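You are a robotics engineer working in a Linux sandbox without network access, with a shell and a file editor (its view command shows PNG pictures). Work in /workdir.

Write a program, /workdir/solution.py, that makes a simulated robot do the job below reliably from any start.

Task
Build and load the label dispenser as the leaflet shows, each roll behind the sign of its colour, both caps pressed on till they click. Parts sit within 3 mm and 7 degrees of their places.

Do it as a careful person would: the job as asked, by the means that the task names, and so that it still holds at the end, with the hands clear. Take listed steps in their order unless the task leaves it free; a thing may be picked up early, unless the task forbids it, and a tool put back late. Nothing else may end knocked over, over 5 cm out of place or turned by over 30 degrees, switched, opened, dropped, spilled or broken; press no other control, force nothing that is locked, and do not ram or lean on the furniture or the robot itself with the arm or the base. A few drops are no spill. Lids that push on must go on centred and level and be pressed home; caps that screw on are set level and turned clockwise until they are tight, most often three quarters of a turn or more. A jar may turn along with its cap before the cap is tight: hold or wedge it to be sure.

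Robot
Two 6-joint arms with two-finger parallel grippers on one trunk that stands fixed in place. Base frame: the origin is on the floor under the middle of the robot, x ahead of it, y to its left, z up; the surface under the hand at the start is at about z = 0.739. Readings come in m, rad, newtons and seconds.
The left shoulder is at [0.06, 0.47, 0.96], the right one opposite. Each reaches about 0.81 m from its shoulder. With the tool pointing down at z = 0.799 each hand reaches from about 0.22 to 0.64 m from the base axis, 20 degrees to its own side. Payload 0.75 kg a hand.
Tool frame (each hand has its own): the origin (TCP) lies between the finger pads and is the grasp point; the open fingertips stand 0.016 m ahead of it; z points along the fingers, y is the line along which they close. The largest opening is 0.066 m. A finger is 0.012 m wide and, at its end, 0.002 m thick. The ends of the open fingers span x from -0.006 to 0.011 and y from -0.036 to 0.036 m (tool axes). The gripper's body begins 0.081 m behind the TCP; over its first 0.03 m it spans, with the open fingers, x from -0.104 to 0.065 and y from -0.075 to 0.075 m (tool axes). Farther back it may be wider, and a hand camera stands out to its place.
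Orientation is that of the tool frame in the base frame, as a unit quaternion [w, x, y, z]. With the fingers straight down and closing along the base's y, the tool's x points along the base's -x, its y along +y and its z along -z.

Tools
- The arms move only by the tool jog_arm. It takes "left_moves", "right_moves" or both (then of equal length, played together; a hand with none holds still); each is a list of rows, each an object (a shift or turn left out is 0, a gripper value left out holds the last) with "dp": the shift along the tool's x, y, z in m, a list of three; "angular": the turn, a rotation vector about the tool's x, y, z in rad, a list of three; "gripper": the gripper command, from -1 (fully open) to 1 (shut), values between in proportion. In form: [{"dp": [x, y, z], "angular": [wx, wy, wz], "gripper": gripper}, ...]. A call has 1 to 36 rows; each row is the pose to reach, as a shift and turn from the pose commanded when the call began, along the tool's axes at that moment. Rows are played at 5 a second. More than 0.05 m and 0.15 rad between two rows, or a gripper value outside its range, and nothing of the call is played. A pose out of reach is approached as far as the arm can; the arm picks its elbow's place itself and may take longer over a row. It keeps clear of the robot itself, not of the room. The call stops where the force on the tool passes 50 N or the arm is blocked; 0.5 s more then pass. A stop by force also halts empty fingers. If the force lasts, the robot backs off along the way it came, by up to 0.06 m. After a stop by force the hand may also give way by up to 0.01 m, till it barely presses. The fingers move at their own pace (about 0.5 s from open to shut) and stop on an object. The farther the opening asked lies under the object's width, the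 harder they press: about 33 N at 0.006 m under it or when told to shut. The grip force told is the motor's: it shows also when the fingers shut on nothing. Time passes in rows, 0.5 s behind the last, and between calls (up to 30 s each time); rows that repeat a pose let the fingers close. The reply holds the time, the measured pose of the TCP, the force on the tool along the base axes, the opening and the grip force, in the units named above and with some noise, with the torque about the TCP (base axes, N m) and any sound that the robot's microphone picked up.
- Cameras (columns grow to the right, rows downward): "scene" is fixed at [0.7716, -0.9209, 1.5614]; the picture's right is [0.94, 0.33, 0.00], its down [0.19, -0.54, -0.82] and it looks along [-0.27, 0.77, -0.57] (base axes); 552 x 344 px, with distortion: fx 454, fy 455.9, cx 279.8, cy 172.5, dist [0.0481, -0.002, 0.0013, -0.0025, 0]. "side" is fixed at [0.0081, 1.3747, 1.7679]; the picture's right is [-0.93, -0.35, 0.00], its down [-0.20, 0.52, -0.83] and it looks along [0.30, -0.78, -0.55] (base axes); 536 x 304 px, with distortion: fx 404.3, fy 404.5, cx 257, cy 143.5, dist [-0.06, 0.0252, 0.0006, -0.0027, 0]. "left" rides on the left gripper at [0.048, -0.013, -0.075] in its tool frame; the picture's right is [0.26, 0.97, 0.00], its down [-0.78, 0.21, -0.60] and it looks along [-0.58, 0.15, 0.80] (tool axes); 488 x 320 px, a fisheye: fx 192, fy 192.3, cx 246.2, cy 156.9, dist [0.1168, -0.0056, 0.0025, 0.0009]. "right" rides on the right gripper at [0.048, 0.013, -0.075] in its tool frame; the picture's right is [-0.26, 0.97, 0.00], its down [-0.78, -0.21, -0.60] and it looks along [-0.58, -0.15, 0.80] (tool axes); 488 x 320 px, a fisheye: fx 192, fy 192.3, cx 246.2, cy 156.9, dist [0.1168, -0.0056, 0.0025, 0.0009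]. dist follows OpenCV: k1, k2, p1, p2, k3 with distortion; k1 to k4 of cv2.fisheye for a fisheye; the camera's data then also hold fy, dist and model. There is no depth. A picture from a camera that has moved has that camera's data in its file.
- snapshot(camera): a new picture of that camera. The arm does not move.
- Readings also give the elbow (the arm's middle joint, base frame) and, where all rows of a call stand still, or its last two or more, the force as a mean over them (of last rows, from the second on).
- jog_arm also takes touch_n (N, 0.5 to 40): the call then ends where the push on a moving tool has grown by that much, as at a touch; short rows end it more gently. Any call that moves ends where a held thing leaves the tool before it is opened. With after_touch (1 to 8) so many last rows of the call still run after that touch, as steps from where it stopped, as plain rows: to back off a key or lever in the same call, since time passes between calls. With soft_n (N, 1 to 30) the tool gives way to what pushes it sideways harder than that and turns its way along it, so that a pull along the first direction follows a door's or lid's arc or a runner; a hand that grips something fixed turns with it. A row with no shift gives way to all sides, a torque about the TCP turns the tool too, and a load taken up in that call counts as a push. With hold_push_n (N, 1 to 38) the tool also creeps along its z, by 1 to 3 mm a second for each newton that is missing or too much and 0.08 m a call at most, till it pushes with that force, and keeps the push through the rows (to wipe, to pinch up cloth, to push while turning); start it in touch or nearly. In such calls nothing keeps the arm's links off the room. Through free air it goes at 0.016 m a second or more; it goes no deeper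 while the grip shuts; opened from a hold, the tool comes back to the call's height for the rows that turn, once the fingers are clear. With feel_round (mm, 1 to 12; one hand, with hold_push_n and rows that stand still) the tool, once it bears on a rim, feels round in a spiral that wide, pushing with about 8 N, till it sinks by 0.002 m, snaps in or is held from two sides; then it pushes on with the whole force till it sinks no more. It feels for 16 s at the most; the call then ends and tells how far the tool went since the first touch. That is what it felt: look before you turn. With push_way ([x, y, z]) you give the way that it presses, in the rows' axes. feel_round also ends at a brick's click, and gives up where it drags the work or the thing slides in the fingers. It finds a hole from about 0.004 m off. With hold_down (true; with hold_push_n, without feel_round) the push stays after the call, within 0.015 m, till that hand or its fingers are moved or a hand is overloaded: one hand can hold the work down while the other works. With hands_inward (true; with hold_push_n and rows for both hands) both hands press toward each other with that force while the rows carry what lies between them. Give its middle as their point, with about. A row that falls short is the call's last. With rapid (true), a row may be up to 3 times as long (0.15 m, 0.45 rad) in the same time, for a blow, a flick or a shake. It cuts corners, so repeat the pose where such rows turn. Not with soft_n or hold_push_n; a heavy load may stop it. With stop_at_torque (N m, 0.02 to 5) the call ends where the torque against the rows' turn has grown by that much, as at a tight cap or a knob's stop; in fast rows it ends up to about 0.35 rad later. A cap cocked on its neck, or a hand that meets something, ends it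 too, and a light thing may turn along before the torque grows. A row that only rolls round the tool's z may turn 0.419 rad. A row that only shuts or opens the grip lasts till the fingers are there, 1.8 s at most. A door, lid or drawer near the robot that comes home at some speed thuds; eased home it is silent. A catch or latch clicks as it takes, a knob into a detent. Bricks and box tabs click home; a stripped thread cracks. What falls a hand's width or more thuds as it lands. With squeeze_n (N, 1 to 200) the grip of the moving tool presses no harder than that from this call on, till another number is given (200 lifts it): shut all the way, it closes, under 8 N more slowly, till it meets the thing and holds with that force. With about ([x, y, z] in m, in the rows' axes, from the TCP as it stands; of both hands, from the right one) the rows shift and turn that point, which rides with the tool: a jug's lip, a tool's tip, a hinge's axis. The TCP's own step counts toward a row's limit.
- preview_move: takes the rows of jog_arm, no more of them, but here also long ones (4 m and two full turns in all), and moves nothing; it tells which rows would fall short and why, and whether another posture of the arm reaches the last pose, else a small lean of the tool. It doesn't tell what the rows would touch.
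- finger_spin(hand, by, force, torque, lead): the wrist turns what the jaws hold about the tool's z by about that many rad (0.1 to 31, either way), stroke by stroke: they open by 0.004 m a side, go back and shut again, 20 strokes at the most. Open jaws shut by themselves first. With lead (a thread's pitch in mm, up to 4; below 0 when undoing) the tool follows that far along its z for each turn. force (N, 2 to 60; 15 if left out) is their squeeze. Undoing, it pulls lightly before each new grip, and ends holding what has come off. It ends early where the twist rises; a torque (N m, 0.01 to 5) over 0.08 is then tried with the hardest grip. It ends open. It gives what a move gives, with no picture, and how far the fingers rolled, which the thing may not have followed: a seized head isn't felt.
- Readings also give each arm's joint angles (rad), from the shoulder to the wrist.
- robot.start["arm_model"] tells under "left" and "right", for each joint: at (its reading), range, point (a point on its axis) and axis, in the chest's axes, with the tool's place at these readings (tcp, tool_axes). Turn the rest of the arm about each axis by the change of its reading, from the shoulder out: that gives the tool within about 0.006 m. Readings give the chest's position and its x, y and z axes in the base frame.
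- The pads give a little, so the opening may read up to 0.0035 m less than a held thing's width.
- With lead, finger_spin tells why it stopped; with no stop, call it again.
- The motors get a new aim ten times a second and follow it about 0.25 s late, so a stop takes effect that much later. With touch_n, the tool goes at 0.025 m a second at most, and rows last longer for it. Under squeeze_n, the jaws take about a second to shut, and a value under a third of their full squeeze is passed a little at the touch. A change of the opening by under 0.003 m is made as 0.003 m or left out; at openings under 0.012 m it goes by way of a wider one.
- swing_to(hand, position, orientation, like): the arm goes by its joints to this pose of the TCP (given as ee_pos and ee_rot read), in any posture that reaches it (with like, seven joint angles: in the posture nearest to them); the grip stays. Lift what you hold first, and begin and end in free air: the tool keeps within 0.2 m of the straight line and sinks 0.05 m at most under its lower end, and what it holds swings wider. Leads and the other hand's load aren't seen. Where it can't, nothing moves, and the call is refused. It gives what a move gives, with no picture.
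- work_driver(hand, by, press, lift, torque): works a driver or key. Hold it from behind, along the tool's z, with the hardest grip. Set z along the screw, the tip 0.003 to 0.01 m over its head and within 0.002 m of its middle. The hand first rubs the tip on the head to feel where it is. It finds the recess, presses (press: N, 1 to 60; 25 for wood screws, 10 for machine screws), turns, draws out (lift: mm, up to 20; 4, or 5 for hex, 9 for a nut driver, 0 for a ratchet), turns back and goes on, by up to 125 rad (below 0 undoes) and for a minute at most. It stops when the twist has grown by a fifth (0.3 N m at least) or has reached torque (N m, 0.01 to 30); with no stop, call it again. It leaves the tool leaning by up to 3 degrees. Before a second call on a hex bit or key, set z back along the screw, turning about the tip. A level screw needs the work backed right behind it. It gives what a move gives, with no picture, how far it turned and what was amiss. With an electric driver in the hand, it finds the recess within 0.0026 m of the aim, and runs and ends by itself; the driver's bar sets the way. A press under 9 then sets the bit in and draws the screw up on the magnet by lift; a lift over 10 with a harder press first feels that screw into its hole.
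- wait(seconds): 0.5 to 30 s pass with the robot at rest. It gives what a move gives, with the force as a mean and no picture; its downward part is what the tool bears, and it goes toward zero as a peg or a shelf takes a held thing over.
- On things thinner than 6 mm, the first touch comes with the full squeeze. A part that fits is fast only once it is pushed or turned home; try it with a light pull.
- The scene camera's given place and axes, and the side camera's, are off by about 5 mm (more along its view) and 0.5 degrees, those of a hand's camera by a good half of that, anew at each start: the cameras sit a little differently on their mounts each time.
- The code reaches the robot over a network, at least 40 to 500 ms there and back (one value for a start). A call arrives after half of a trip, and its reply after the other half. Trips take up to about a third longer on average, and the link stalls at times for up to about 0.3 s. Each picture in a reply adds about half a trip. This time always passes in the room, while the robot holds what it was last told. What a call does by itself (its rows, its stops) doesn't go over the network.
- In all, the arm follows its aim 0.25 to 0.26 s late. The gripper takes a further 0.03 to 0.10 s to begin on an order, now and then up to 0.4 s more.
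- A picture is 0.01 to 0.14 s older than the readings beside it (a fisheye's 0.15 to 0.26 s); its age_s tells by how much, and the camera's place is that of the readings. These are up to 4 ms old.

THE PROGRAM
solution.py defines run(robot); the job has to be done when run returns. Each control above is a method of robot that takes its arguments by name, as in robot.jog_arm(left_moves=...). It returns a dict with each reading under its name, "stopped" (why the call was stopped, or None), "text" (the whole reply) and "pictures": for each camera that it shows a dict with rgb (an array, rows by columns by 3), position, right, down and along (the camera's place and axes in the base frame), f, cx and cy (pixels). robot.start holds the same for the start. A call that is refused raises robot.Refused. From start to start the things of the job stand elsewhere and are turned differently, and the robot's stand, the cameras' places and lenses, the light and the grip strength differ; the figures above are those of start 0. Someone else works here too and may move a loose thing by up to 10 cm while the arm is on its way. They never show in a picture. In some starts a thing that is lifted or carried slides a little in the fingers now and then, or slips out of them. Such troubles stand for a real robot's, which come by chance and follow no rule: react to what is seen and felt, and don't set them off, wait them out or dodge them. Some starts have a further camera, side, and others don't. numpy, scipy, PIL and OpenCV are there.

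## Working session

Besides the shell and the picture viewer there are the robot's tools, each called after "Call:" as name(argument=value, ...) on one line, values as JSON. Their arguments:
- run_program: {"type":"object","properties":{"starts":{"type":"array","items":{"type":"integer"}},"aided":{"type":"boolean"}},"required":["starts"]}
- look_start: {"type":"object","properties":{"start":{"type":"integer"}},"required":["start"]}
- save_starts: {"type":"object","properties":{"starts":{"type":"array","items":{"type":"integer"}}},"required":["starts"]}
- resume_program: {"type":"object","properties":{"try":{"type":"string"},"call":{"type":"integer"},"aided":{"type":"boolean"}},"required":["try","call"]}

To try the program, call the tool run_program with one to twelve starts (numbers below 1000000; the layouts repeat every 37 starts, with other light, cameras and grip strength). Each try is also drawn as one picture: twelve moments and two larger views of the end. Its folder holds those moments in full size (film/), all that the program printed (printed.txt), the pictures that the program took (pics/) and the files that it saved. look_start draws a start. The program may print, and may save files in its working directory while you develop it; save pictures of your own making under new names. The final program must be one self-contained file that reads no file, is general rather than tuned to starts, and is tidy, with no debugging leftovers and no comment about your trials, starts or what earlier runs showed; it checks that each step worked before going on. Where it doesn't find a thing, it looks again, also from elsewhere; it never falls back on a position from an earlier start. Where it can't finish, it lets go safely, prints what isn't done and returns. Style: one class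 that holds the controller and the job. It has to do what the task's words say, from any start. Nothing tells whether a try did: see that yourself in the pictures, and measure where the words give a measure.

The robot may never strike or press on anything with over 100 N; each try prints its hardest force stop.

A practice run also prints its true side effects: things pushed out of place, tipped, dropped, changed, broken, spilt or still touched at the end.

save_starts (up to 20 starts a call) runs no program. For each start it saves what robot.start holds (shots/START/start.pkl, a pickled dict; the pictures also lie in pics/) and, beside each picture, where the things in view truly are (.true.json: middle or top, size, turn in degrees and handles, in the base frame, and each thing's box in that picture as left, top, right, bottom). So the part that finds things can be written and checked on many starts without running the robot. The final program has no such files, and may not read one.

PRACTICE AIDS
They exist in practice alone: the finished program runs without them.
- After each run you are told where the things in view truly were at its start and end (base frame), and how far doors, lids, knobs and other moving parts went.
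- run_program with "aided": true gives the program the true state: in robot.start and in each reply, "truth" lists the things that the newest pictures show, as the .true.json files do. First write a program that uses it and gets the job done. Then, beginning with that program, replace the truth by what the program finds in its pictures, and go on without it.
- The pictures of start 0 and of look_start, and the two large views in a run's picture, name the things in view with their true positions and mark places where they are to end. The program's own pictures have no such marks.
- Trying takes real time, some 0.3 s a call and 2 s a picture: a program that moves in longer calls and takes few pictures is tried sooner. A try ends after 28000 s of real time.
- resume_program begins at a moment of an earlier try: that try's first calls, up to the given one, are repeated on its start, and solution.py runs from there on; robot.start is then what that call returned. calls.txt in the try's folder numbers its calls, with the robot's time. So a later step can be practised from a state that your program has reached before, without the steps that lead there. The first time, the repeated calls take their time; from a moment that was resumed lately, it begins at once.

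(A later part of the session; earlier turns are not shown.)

```bash
cd /workdir && sed -n 236,500p job.py
```

```text
        view.arm, view.others, base = arm, self.limb(self.other(arm), self.other(arm).q), self.things['base']
        H = self.slopes(arm)
        spread = np.linalg.cholesky(2 * H @ self.doubt @ H.T + np.diag([0.8] * 3 + [0.006] * 3) ** 2)
        tool, bodies = self.model(arm, arm.q, self.errors), self.bodies()
        used = [k for k, t in enumerate(self.things.values()) if t.steady]
        room = [k for k, t in enumerate(self.things.values()) if t is not arm.part]
        built = [k for k, t in enumerate(self.things.values()) if t.done]
        for rough in (False, True)[int(np.abs(spread[3:]).max() > 0.025):]:
            guess = tool
            if rough:
                wide = spread + np.diag([2] * 3 + [0.01] * 3)
                guess = match_colours(view, tool @ arm.mount, bodies, lambda z: nudge(tool, wide @ z) @ arm.mount)[0] @ inv(arm.mount)
            view.camera = guess @ arm.mount
            fit = track([view], bodies, used, [(room, guess, np.diag([4] * 3 + [0.025] * 3) if rough else spread),
                                               (built, base.pose, np.diag([0.4, 0.4, 0.03, 1e-4, 1e-4, 0.003]))], (10, 3, 2, 2)[1 - rough:])
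            if fit.seen > (200 if rough else 40) and fit.match > 0.5:
                self.calibrate(arm, guess @ inv(nudge(pose(), fit.twists[0])), fit.cov[:6, :6])
                self.shift(base, nudge(base.pose, fit.twists[1] / 2))
                break
            if fit.seen < 250:
                break
        view.camera, view.fit = self.tool(arm) @ arm.mount, fit
        if arm.part:
            arm.part.pose = self.tool(arm) @ arm.part.hold
        return view

    def look_twice(self, arm):
        return [self.look(self.other(arm)), self.look(arm)]

    def vantage(self, arm, P, around, bias):
        """Brings an empty hand to where its camera sees the points P; bias gives a cost for directions of view."""
        cameras = pose(P.mean(0)) @ viewpoints(arm.side)
        tools = cameras @ pose(-arm.mount[:3, 3])
        sights, readings = P.mean(0) - cameras[:, :3, 3], self.solve(arm, tools, np.inf)
        costs, options = awkwardness(readings) + np.linalg.norm(sights, axis=1) / 50 + bias(unit(sights)), []
        for k in np.argsort(costs)[:60]:
            room = self.gap(arm, readings[k], gripper(66).points, around, 55.0) if costs[k] < np.inf else 0
            if room > 28:
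                eye = cameras[k, :3, 3]
                shown = cast(around, eye, unit(P - eye))[0] > np.linalg.norm(P - eye, axis=1) - 15
                shown = shown * sample(arm.window.free, project(arm.window.pic, apply(inv(tools[k] @ arm.mount), P)))
                options.append((costs[k] + 8 * (1 - shown.mean()) + 6 * shortfall(room, 55), k))
        for _, k in sorted(options)[:12]:
            way = self.way(arm, tools[k], 66)
            if way.merit > -5:
                return self.play(arm, way.path, 66, rest=3)

    def watch(self, arm, part, goal):
        """Brings an idle hand to where its camera sees from the side how the other one sets a part down at goal."""
        worker = self.other(arm)
        stages = [pose((0, 0, height)) @ goal for height in (0, part.kind.depth + 12, part.kind.depth + 45)]
        P = np.concatenate([apply(T, surface(part.solids, 25)) for T in stages[:2]])
        limbs = [body for T in stages for body in self.limb(worker, self.solve(worker, T @ inv(part.hold)))]
        pinch = self.tool(worker)[:3, 1]
        self.vantage(arm, P[::len(P) // 60 + 1], self.obstacles(part) + limbs, lambda sights: 3 * (1 - np.abs(sights @ pinch)))

    def scan(self, arm, spot, size, views, rise=1.15):
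        """Adds to views one of the region round a spot, from another direction and about that steep."""
        self.park(self.other(arm))
        P = spot + np.array(list(product(np.linspace(-1, 1, 5), np.linspace(-1, 1, 5), [0]))) * (*size, 0)
        earlier = np.array([(0, 0, 1)] + [unit(spot - view.camera[:3, 3]) for view in views])
        bias = lambda sights: (4 * np.abs(sights[:, 2] + np.sin(rise))
                               + 12 * shortfall(np.arccos(np.clip(sights @ earlier.T, -1, 1)).min(1), 1.3))
        self.vantage(arm, P, self.obstacles() + self.limb(self.other(arm), self.other(arm).q), bias)
        return views + [self.look(arm)]

    def search(self, part):
        """Looks for a part round where it was, then from elsewhere and over the whole board."""
        spot, views = apply(part.pose, part.kind.middle), []
        near, far = self.arms[::1 if spot[1] > 0 else -1]
        for arm, middle, distance in ((near, spot, 0), (near, spot, 130), (far, spot, 130), (near, (0, 260 * near.side, 20), 250),
                                      (near, (0, 0, 20), 250), (far, (0, 0, 20), 400), (far, (0, 260 * far.side, 20), 700)):
            views = self.scan(arm, np.array(middle), part.solids[0].hi[:2] + max(distance / 3, 43), views)
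            if distance and self.seek_loose(views, part, distance):
                part.lost, part.strayed = False, True
                if 'sign' in part.name and part.pose[2, 2] < 0.7:
                    self.read_sign(views, part)
                if np.linalg.norm(self.misfit(part, self.target(part))[0]) < 6:
                    self.check(views, part, self.target(part))
                return
        raise Setback(f'the {part.name} is not to be found')

    def fit(self, views, part, start, frame, spread, reach):
        """Fits a part's pose to the edges in views, beginning at start, which may be off by spread about frame."""
        bodies = [(part.solids, start)] + self.bodies(part)
        fit = track(views, bodies, [0], [([0], frame, np.diag(spread))], (reach, 3, 2, 2), 0.8)
        fit.pose = nudge(frame, fit.twists[0]) @ inv(frame) @ start
        fit.match *= min(fit.seen / 16, 1)
        return fit

    def sight(self, views, part, frame, spread):
        """Corrects a part's pose from views, by much only where they clearly ask for it; tells whether it was seen."""
        near, wide = (self.fit(views, part, part.pose, frame, np.multiply(spread, scale), reach) for scale, reach in ((1, 3), (4, 14)))
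        fit = wide if wide.match > near.match + 0.05 + 0.7 / np.sqrt(wide.seen + 1) else near
        if fit.match > 0.5:
            self.shift(part, fit.pose)
        return fit.match > 0.5

    def sight_held(self, views, arm):
        """Looks where the part lies between an arm's fingers."""
        swing = 0.001 if arm.part.name.endswith(('roll', 'cap')) else 0.02
        return (self.sight(views, arm.part, self.tool(arm) @ pose(PINCH), [0.8, 0.15, 0.8, 0.003, swing, 0.003])
                or self.seek_held(views, arm))

    def confirm(self, views, part, candidates, spread):
        """Gives a part the best of some scored poses whose edges show in views; tells whether there was one."""
        best = 0, None
        for T, score in candidates:
            frame = self.tool(part.holder) @ pose(PINCH) if part.holder else pose(apply(T, part.kind.middle))
            fit = self.fit(views, part, T, frame, spread, 9)
            if score > 0.7 and fit.match > 0.55 and score * fit.match ** 4 > best[0]:
                best = score * fit.match ** 4, fit.pose
        if best[0]:
            self.shift(part, best[1])
        return best[0] > 0

    def seek_held(self, views, arm):
        """Seeks in views a part that has slid far between an arm's fingers."""
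        part, pinch = arm.part, self.tool(arm) @ pose(PINCH)
        spread = np.array([12, 0, 12, 0, 0.25 * (len(part.kind.turns) < 30), 0])
        seeds = np.random.default_rng(0).normal(size=(3000, 6)) * spread

        def place(X):
            return pinch @ poses(X[:, :3], X[:, 3:]) @ inv(pinch) @ part.pose, np.exp(-((X / (90, 1, 90, 1, 1.5, 1)) ** 2).sum(1))
        return self.confirm(views, part, hunt(views, self.bodies(part), part.solids, place, seeds, spread / 4),
                            spread / 6 + (0, 0.4, 0, 0.008, 0.001, 0.008))

    def seek_loose(self, views, part, distance):
        """Seeks in views a part that stands or lies up to a distance from where it was."""
        kind, was, rng = part.kind, apply(part.pose, part.kind.middle), np.random.default_rng(0)
        rests = kind.tilts @ pose(-kind.middle)
        rests[:, 2, 3] -= [apply(T, surface(part.solids, 4))[:, 2].min() for T in rests]
        count = int(120 * distance)
        spots = rng.uniform(*(np.clip(was[:2] + s * distance, (-200, -440), (180, 440)) for s in (-1, 1)), (count, 2))
        spots[::3] = rng.normal(was[:2], 20, (count, 2))[::3]
        seeds = np.c_[spots, rng.exponential(10, count), rng.laplace(0, 0.3, count), rng.integers(1, len(rests), count)]

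        def place(X):
            x, y, lift, yaw, tilt = X.T
            z = lift * (lift > 4) - 12 * ((np.abs(x) > 150) | (np.abs(y) > 390))
            doubt = 0.08 * np.abs(yaw) + 0.2 * (tilt > 0) + np.abs(lift) / 120 + np.hypot(x - was[0], y - was[1]) / 400
            return poses(np.c_[x, y, z], np.outer(yaw, (0, 0, 1))) @ rests[tilt.astype(int)], np.exp(-doubt) * (x < 185)
        candidates = [found for share in (seeds * (1, 1, 1, 1, 0), seeds)
                      for found in hunt(views, self.bodies(part), part.solids, place, share, np.array([4, 4, 4, 0.08, 0]))]
        flip = pose(2 * kind.middle, (0, np.pi, 0))
        candidates += [(T @ flip, score) for T, score in candidates if T[2, 2] < 0.5 and (kind is DIVIDER or kind is CAP)]
        candidates += [(T, candidates[0][1]) for T in (part.home, self.target(part), pose((*was[:2], part.home[2, 3])))
                       if np.hypot(*(T[:2, 3] - was[:2])) < 60]
        tilt = 0.001 if kind is CAP else 0.05
        return self.confirm(views, part, candidates, [3, 3, 2, tilt, tilt, 0.06])

    def read_sign(self, views, sign):
        """Finds which edge of a fallen sign is its top, by the band of lettering under it."""
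        band = np.array(list(product([-3], range(-14, 15), range(22, 27))), float)

        def lettering(T):
            pixels = [(view, project(view.pic, apply(inv(view.camera) @ T, band))) for view in views]
            shades = [sample(view.rgb, uv).sum(1).reshape(-1, 5) for view, uv in pixels if sample(view.free, uv).all()]
            return sum(np.sqrt(np.abs(np.diff(shade, axis=0))).mean() for shade in shades)
        sign.pose = max((sign.pose @ pose((0, 0, 17.5)) @ T @ pose((0, 0, -17.5)) for T in spins(0, 4)), key=lettering)

    def survey(self):
        """Finds the board, the cameras' places on the hands and the errors of the arms."""
        self.find_board()
        for arm in self.arms:
            arm.mount = fit_mount(self.now['pictures'][arm.name], arm.mount, self.width(arm))
            arm.window = make_view(self.now['pictures'][arm.name], arm.mount)
        for arm in self.arms:
            self.park(arm)
        for arm in self.arms:
            for x, y, roll, pitch, yaw in ((-40, 170, 0.2, 0.2, 0), (-30, 70, 0.5, 0.45, -0.6), (-30, 260, -0.1, 0.3, 0.7)):
                place = pose((x, y * arm.side, 150), (-roll * arm.side, -pitch, 0))
                self.travel(arm, place @ pose(w=(0, 0, yaw * arm.side)) @ DOWN)
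                self.look(arm)
            self.park(arm)

    # ------------------------------------------------------------ choosing grasps
    def target(self, part):
        return self.things[part.anchor].pose @ part.place

    def strain(self, arm, part, where, grasps):
        """How awkward it is for an arm to hold a part at the poses where by grasps."""
        lever = (inv(grasps) @ np.r_[part.kind.middle, 1])[..., :3] - PINCH
        torque = np.cross(lever, (where @ grasps)[..., 2, :3])[..., 1] * part.kind.weight
        return awkwardness(self.solve(arm, where @ grasps, np.inf)) + (torque / 10) ** 2

    def choices(self, arm, part, where, grasps, widths, gap):
        """For each grasp, a floor to its cost at a resting pose, and a function that gives its cost and best turn."""
        rests = where @ part.kind.turns[:, None]
        T = rests @ grasps
        lean = np.arccos(np.clip(-T[..., 2, 2], -1, 1))
        camera = T[..., 2, :3] @ (48, 0, -75)
        cost = self.strain(arm, part, rests, grasps) + (lean / 0.6) ** 2 + 3 * shortfall(camera, 50)
        cost[lean > 1.35] = np.inf
        around = self.obstacles(part)

        @lru_cache(None)
        def exact(n):
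            best, slack = (np.inf, 0), 0.0
            for k in np.argsort(cost[:, n]):
                if cost[k, n] >= best[0] - slack:
                    break
                slack += 0.25
                points = apply(T[k, n], gripper(int(min(widths[n] + gap, 66))).points)
                room = clearance(points, around, 8.0)
                if room > -1 and clearance(points, [(part.solids, where)], 2.0) > 0.5:
                    best = min(best, (cost[k, n] + 5 * shortfall(room, 8) + 6 * shortfall(room, 1.5), k))
            return best
        return NS(floor=cost.min(0), exact=exact)

    def plan(self, part, goal):
        """The best way to bring a part to goal: by one hand, or by two that hand it over."""
        kind, goal = part.kind, pose((0, 0, part.kind.drop)) @ goal
        ends = {arm.name: self.choices(arm, part, goal, kind.grasps, kind.widths, 6) for arm in self.arms}
        if part.holder:
            arm, grasps, widths = part.holder, inv(part.hold)[None], np.array([part.width])
            starts = [(arm, NS(floor=np.zeros(1), exact=lambda n: (0, 0)), self.choices(arm, part, goal, grasps, widths, 6))]
        else:
            grips = [*zip(kind.grasps, kind.widths), *(kind.rescues if part.pose[2, 2] < 0.9 else ())]
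            grasps, widths = (np.array(column) for column in zip(*grips))
            starts = [(arm, self.choices(arm, part, part.pose, grasps, widths, 12), ends[arm.name]) for arm in self.arms]
        best = NS(cost=np.inf)
        for arm, start, end in starts:
            for n in np.argsort(start.floor + end.floor):
                if start.floor[n] + end.floor[n] >= best.cost:
                    break
                if end.exact(n)[0] + start.floor[n] < best.cost and start.exact(n)[0] + end.exact(n)[0] < best.cost:
                    best = NS(cost=start.exact(n)[0] + end.exact(n)[0], arm=arm, taker=None, width=widths[n],
                              grasp=kind.turns[start.exact(n)[1]] @ grasps[n], turn=kind.turns[end.exact(n)[1]])
        for arm, start, _ in starts if kind is not CAP else ():
            taker = self.other(arm)
            best = self.plan_handover(part, arm, start, grasps, widths, taker, ends[taker.name], best)
        return best

    def route(self, part):
        """The plan that brings a part to its place or, if that is hard, to a spare place on the way."""
        best = self.plan(part, self.target(part))
        best.anchor, best.place, best.final = part.anchor, part.place, True
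        for anchor, place in part.kind.spares if best.cost > 12 else ():
            where = self.things[anchor].pose @ place
            others = [(p.solids, p.pose) for p in self.parts if not p.holder]
            if clearance(apply(where, [part.kind.middle]), others) > 10:
                plan = self.plan(part, where)
                if plan.cost + 6 < best.cost:
                    plan.cost += 6 + self.plan(NS(**{**vars(part), 'pose': where, 'holder': None}), self.target(part)).cost
                    plan.anchor, plan.place, plan.final = anchor, place, False
                    best = min(best, plan, key=lambda p: p.cost)
        return best

    def plan_handover(self, part, giver, start, grasps, widths, taker, end, best):
        """A better plan than best in which the giver hands the part to the taker, or else best."""
        kind, risk = part.kind, 3.0
        a, b = np.nonzero(start.floor[:, None] + end.floor + risk < best.cost)
        if not len(a):
            return best
        balls = np.array([(3, 0, 11, 1), (0, 0, -25, 1), (0, 0, -60, 1), (0, 0, -110, 1), (-69, 0, -115, 1), (0, 0, -190, 1)]).T
        radii = np.array([6, 17, 24, 35, 35, 35])
        mine, theirs = (grasps @ balls)[:, :3], (kind.turns[:, None] @ kind.grasps @ balls)[:, :, :3]
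        pairs = []
        for k in range(len(kind.turns)):
            gaps = np.linalg.norm(mine[a][..., None] - theirs[k, b][:, :, None], axis=1) - radii - radii[:, None]
            near = (np.maximum(np.array([16, 25, 30, 50, 50, 200]) - gaps.min(1), 0) / (8, 15, 20, 40, 40, 100)) ** 2
            fine = gaps.min((1, 2)) > 5
            pairs.append(np.c_[start.floor[a] + end.floor[b] + near.sum(1) + risk, a, b, np.full(len(a), k)][fine])
        pairs, tested = np.concatenate(pairs), 0
```

```bash
cd /workdir && cat dev.py devrun.py lg.sh brief.sh err.py dropper.py ed.py; cat resume.txt; diff solution.py devrun.py && echo same
```

```text
import sys; sys.path.insert(0,'/workdir')
import job, vis, time, pickle, traceback
from job import *
np.set_printoptions(suppress=True,linewidth=200,precision=1)
def f6(d): return f'[{d[0]:.1f} {d[1]:.1f} {d[2]:.1f} | {d[3]*1e3:.0f} {d[4]*1e3:.0f} {d[5]*1e3:.0f}]'
class Spy:
    def __init__(s,r,d): s.r=r; s.truth=r.start.get('truth'); s.d=d
    def __getattr__(s,k): return getattr(s.r,k)
    def snapshot(s,**k):
        o=s.r.snapshot(**k); s.truth=o.get('truth'); s.d.calls+=1
        pickle.dump((s.d.calls,s.d.now['t'],k['camera'],s.truth,nudge(s.d.origin,s.d.errors[:6]),{n:t.pose for n,t in s.d.things.items()}),open('truth.pkl','ab')); return o
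class Dev(Dispenser):
    def __init__(self,robot):
        self.n=0; self.calls=0; super().__init__(Spy(robot,self))
    def say(self,*a):
        print(f"{self.calls}",*a,file=open('log.txt','a'))
    def call(self,control,**kw):
        self.calls+=1; w=[self.width(a) for a in self.arms]
        try: super().call(control,**kw)
        finally:
            for l in self.now['text'].split('\n'):
                if not l.startswith(('t:','left_','right_','chest','left joints allow','right joints allow','stops so far')) and l.strip(): self.say('TEXT',l[:200])
            if self.now['stopped']: self.say('STOPPED',self.now['stopped'])
            for a,w0 in zip(self.arms,w):
                if a.part and abs(self.width(a)-w0)>1.2: self.say('WIDTH',a.name,f'{w0:.1f} -> {self.width(a):.1f}')
    def sync(self,arm):
        T=arm.command; super().sync(arm); self.say('SYNC',arm.name,arm.synced,'q',np.array2string(arm.q,precision=2),'wrist',apply(arm.command,(0,0,-HAND)).round(),'tcp',arm.command[:3,3].round(),'other',self.other(arm).command[:3,3].round())
    def look(self,arm):
        before=self.tool(arm); v=super().look(arm); self.n+=1; v.n=self.n
        self.say(f'  look {self.n}',arm.name[0],v.fit.seen,round(v.fit.match,2),f6(twist(inv(before)@self.tool(arm))),'base',f6(twist(self.things['base'].pose)-[40,0,0,0,0,0]),f'w {self.width(arm):.1f}')
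        v.keep=dict(pic={k:x for k,x in v.pic.items() if k!='rgb'},png=cv2.imencode('.png',v.pic['rgb'])[1],hand=arm.name,mount=arm.mount,width=self.width(arm),truth=self.robot.truth,t=self.now['t'],call=self.calls,sights=[])
        self.keep(v); return v
    def keep(self,v):
        if not hasattr(v,'keep'): return
        held=[a.part.name for a in self.arms if a.part]
        pickle.dump(dict(v.keep,camera=v.camera,state={n:t.pose for n,t in self.things.items()},held=held[0] if held else None,tools=[(self.tool(a),self.width(a)) for a in self.arms],origin=nudge(self.origin,self.errors[:6])),open(f'view{v.n:03d}.pkl','wb'))
    def fit(self,views,part,start,frame,spread,reach):
        f=super().fit(views,part,start,frame,spread,reach); self.fits=getattr(self,'fits',[])[-1:]+[f'{f.seen} {f.match:.2f} {f6(f.twists[0])}']
        if hasattr(views[-1],'keep'): views[-1].keep['sights'].append((part.name,start,frame,spread,[v.n for v in views if hasattr(v,'n')]))
        return f
    def sight(self,views,part,frame,spread):
        ok=super().sight(views,part,frame,spread); self.say('    sight',part.name,ok,*self.fits,'at',f6(twist(part.pose)))
        for v in views: self.keep(v)
        return ok
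    def settle(self,arm,T,within,tries=3):
        t=[]; line=self.line
        off=lambda: f6(np.r_[self.tool(arm)[:3,3]-T[:3,3],twist(self.tool(arm)@inv(T))[3:]])
        t.append(off())
        def spy(*a,**k): line(*a,**k); t.append(off())
        self.line=spy
        try: return super().settle(arm,T,within,tries)
        finally: del self.line; self.say('    settle',*t)
    def route(self,part):
        t=time.process_time(); p=super().route(part); o=f'plan {part.name} {time.process_time()-t:.1f}s cost {p.cost:.1f}'
        if p.cost<np.inf: o+=f' {p.arm.name} at {apply(p.grasp,PINCH)} dir {(part.pose@p.grasp)[:2,2]*57} cam {(part.pose@p.grasp)[2,:3]@(48,0,-75):.0f}'+(f' HANDOVER {apply(p.second,PINCH)}' if p.taker else '')+' SPARE'*(not p.final)
        self.say(o); return p
    def traced(self,tag,f,arm,goal):
        t=[]; play=self.play; part=arm.part
        def spy(a,path,**k):
            play(a,path,**k); T=self.tool(a,path[-1]); t.append(f"{'P%.0f_'%k['push'] if 'push' in k else ''}{(T@part.hold)[2,3]-goal[2,3]:.0f}:({part.pose[0,3]-goal[0,3]:.1f} {part.pose[1,3]-goal[1,3]:.1f} {part.pose[2,3]-goal[2,3]:.1f} F{self.now[arm.name+'_wrist_force'][2]:.0f})")
        self.play=spy
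        try: return f(arm,goal)
        finally: del self.play; self.say(tag,*t,f6(twist(part.pose@inv(goal))).split('|')[1])
    def lower(self,arm,goal): return self.traced('  LOWER',super().lower,arm,goal)
    def press(self,part):
        t=[]; play=self.play
        def spy(a,path,*r,**k):
            play(a,path,*r,**k)
            if k.get('learn')==False: t.append(f"{a.name[0]}{k.get('push',0)}:{(apply(self.tool(a),(3.3,0,18))-part.pose[:3,3]).round(1)}F{self.now[a.name+'_wrist_force'][2]:.0f}")
        self.play=spy
        try: return super().press(part)
        finally: del self.play; self.say('  PRESS',*t[:1],*t[-3:-1])
    def sunk(self,part,goal,slack):
        r=super().sunk(part,goal,slack); self.say('  SUNK',r,f6(np.r_[self.misfit(part,goal)])); return r
    def check(self,views,part,seat):
        r=super().check(views,part,seat); self.say('  SEAT',part.name,self.placed(part,1.8),*self.fits)
        for v in views: self.keep(v)
        return r
    def take(self,arm,part,grasp,width):
        super().take(arm,part,grasp,width)
        if part.holder: self.say('  TOOK',part.name,f'w {self.width(arm):.1f}','slip',f6(twist(inv(part.hold)@inv(grasp))))
    def confirm(self,views,part,cands,spread):
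        r=super().confirm(views,part,cands,spread); self.say('  SEEK',part.name,'held' if part.holder else 'loose',r,[v.n for v in views],[round(float(s),1) for _,s in cands[:3]],'mid',apply(part.pose,part.kind.middle),f6(twist(part.pose)).split('|')[1])
        for v in views: self.keep(v)
        return r
    def way(self,arm,T,opening):
        w=super().way(arm,T,opening); self.merit=w.merit; return w
    def travel(self,arm,T,opening=None):
        try: super().travel(arm,T,opening)
        finally:
            if self.merit<-8: self.say('  TIGHT',arm.name,round(self.merit),T[:3,3])
    def vantage(self,arm,*a):
        c,t=self.calls,time.process_time(); super().vantage(arm,*a); self.say('  vantage' if self.calls>c else '  NOVANTAGE',arm.name,self.tool(arm)[:3,3],f'{time.process_time()-t:.1f}s')
    def advance(self,part):
        self.save()
        try: super().advance(part)
        except Exception as e: self.say('TROUBLE',repr(e),traceback.format_exc() if type(e) is not Setback else ''); raise
    def inspect(self):
        self.save(); self.say('INSPECT'); super().inspect(); self.say('INSPECTED',[p.name for p in self.parts if not p.done])
    def save(self):
        st={k:v for k,v in self.__dict__.items() if k not in('robot','now')}
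        w=[a.window for a in self.arms]
        for a in self.arms: a.window=NS(free=a.window.free.astype(np.uint8),pic={k:x for k,x in a.window.pic.items() if k!='rgb'})
        pickle.dump(st,open(f'state_{self.calls}.pkl','wb'))
        for a,x in zip(self.arms,w): a.window=x
    @classmethod
    def load(cls,robot,path):
        d=cls.__new__(cls); d.__dict__.update(pickle.load(open(path,'rb'))); d.robot,d.now=Spy(robot,d),robot.start
        for name,kind,_,anchor,place in parts_list(): d.things[name].kind,d.things[name].solids,d.things[name].place=kind,kind.solids,pose(place)
        for name,_,start,*_ in parts_list(): d.things[name].home=pose(start)
        return d
import sys; sys.path.insert(0,'/workdir')
from dev import *
def run(robot):
    if robot.start['t']>1: d=Dev.load(robot,'/workdir/runs/'+open('/workdir/resume.txt').read().strip()); d.survey=lambda:0
    else: d=Dev(robot)
    d.work(); d.robot.snapshot(camera='scene'); print('cpu',round(time.process_time()))
#!/bin/bash
# lg.sh RUN from to [grep -v args]
awk -v a=$2 -v b=$3 '$1>=a && $1<=b' /workdir/runs/$1/log.txt | grep -v -e "${4:-XXXX}" -e "${5:-XXXX}" | cut -c1-${W:-230}
#!/bin/bash
# brief.sh RUN : the gist of a run's log
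grep -h -e PRESS -e False -e TEXT -e STOP -e Error -e TROUBLE -e SEAT -e WIDTH -e 'not done' "${@:2}" /workdir/runs/$1*/log.txt | cut -c1-${W:-260}
# err.py RUN : true end poses relative to the places (gauge: the true base), beside what the program believed
import sys,pickle,glob
from job import *
np.set_printoptions(suppress=True,precision=1,linewidth=200)
def records(run):
    f=open(run+'/truth.pkl','rb'); out=[]
    while True:
        try: out.append(pickle.load(f))
        except EOFError: return out
NAME={'divider':'divider plate','roller':'roller','bar':'guide bar','cap':'push cap','roll':'sticker roll','sign':'lane sign'}
MID={'divider':27.5,'roller':0,'bar':6,'cap':9,'roll':0,'sign':17.5}
key=lambda n: 'divider' if 'div' in n else n.split()[-1]
def gauge(R):
    """true board frame from the parts at rest in the first records"""
    pts={}
    for _,_,_,truth,O,_ in R[:14]:
        for t in truth or []:
            p=np.array(t['centre'])*1000
            for n,k,s,*_ in parts_list():
                if key(n) in('divider','sign','bar') and NAME[key(n)]==t['name'] and np.linalg.norm(apply(R[13][4],np.add(s,(0,0,MID[key(n)])))-p)<20: pts[n]=(np.add(s,(0,0,MID[key(n)])),p)
    A,B=(np.array([v[i] for v in pts.values()]) for i in (0,1)); a,b=A-A.mean(0),B-B.mean(0)
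    yaw=np.arctan2((a[:,0]*b[:,1]-a[:,1]*b[:,0]).sum(),(a[:,:2]*b[:,:2]).sum())
    return pose(B.mean(0),(0,0,yaw))@pose(-A.mean(0))
if __name__=='__main__':
  for run in sorted(glob.glob(f'runs/{sys.argv[1]}*')):
    R=records(run); G=gauge(R); last={}
    for c,_,_,truth,O,state in R:
        for n,T in state.items():
            if n=='board': continue
            m=apply(T,(0,0,MID[key(n)] if n!='base' else 24.5))
            c_=[apply(inv(G),np.array(t['centre'])*1000) for t in truth or [] if t['name']==(NAME[key(n)] if n!='base' else 'dispenser base')]
            if c_:
                p=min(c_,key=lambda p:np.linalg.norm(p-m))
                if np.linalg.norm(p-m)<20:
                    last[n]=(p,m)
                    if len(sys.argv)>2 and sys.argv[2]==n and int(sys.argv[3])<=c<=int(sys.argv[4]): print(c,p,m-p)
    if len(sys.argv)>2: continue
    b=last['base'][0]-(0,0,24.5); o=f'{run[5:]} base {b-(40,0,0)} believed-true {last["base"][1]-last["base"][0]}\n'
    for n,k,s,anchor,place in parts_list():
        if n in last:
            want=b+place+(0,0,MID[key(n)])+(np.array((-64,0,28)) if anchor!='base' else 0)
            e=last[n][0]-want
            if np.linalg.norm(e)>float(__import__('os').environ.get('E',1.8)): o+=f'  {n} {e}{last[n][1]-last[n][0]}'
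    print(o)
import sys; sys.path.insert(0,'/workdir')
from dev import *
class Dropper(Dev):
    """lets each part fall once from 20..60 mm, to practise the search"""
    def take(self,arm,part,grasp,width):
        super().take(arm,part,grasp,width)
        if not hasattr(part,'dropped'):
            part.dropped=True; h=self.rng.uniform(0,35)
            self.line(arm,pose((*self.rng.normal(0,5,2),h))@self.tool(arm),pace=10)
            arm.part=part.holder=None; self.grip(arm,min(part.width+5,66)); self.line(arm,pose((0,0,60))@self.tool(arm)); self.say('DROP',part.name,round(25+h),apply(part.pose,part.kind.middle))
            raise Setback('dropped')
def run(robot):
    d=Dropper(robot); d.rng=np.random.default_rng(int(robot.start['left_ee_pos'][0]*1e4)); d.survey()
    for p in [d.parts[k] for k in (0,2,4,6,7,8,9,11,12,13)]:
        try: d.advance(p)
        except Setback: pass
        try: d.recover(p); d.search(p)
        except Setback as e: d.say('TROUBLE',e)
    d.save(); d.robot.snapshot(camera='scene')
def sub(f,a,b,n=1):
    s=open(f).read(); assert a in s,(f,a); open(f,'w').write(s.replace(a,b) if n==0 else s.replace(a,b,n))
def put(f,name,text):
    """replaces the def called name"""
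    import re
    s=open(f).read(); m=re.search(r'^( *)def '+name+r'\(.*?(?=^\n(?:\1(?:def|#|@)|\S)|\Z)',s,re.S|re.M); assert m,name
    open(f,'w').write(s[:m.start()]+text.strip('\n')+'\n'+s[m.end():])
014_start3/state_262.pkl
same
```

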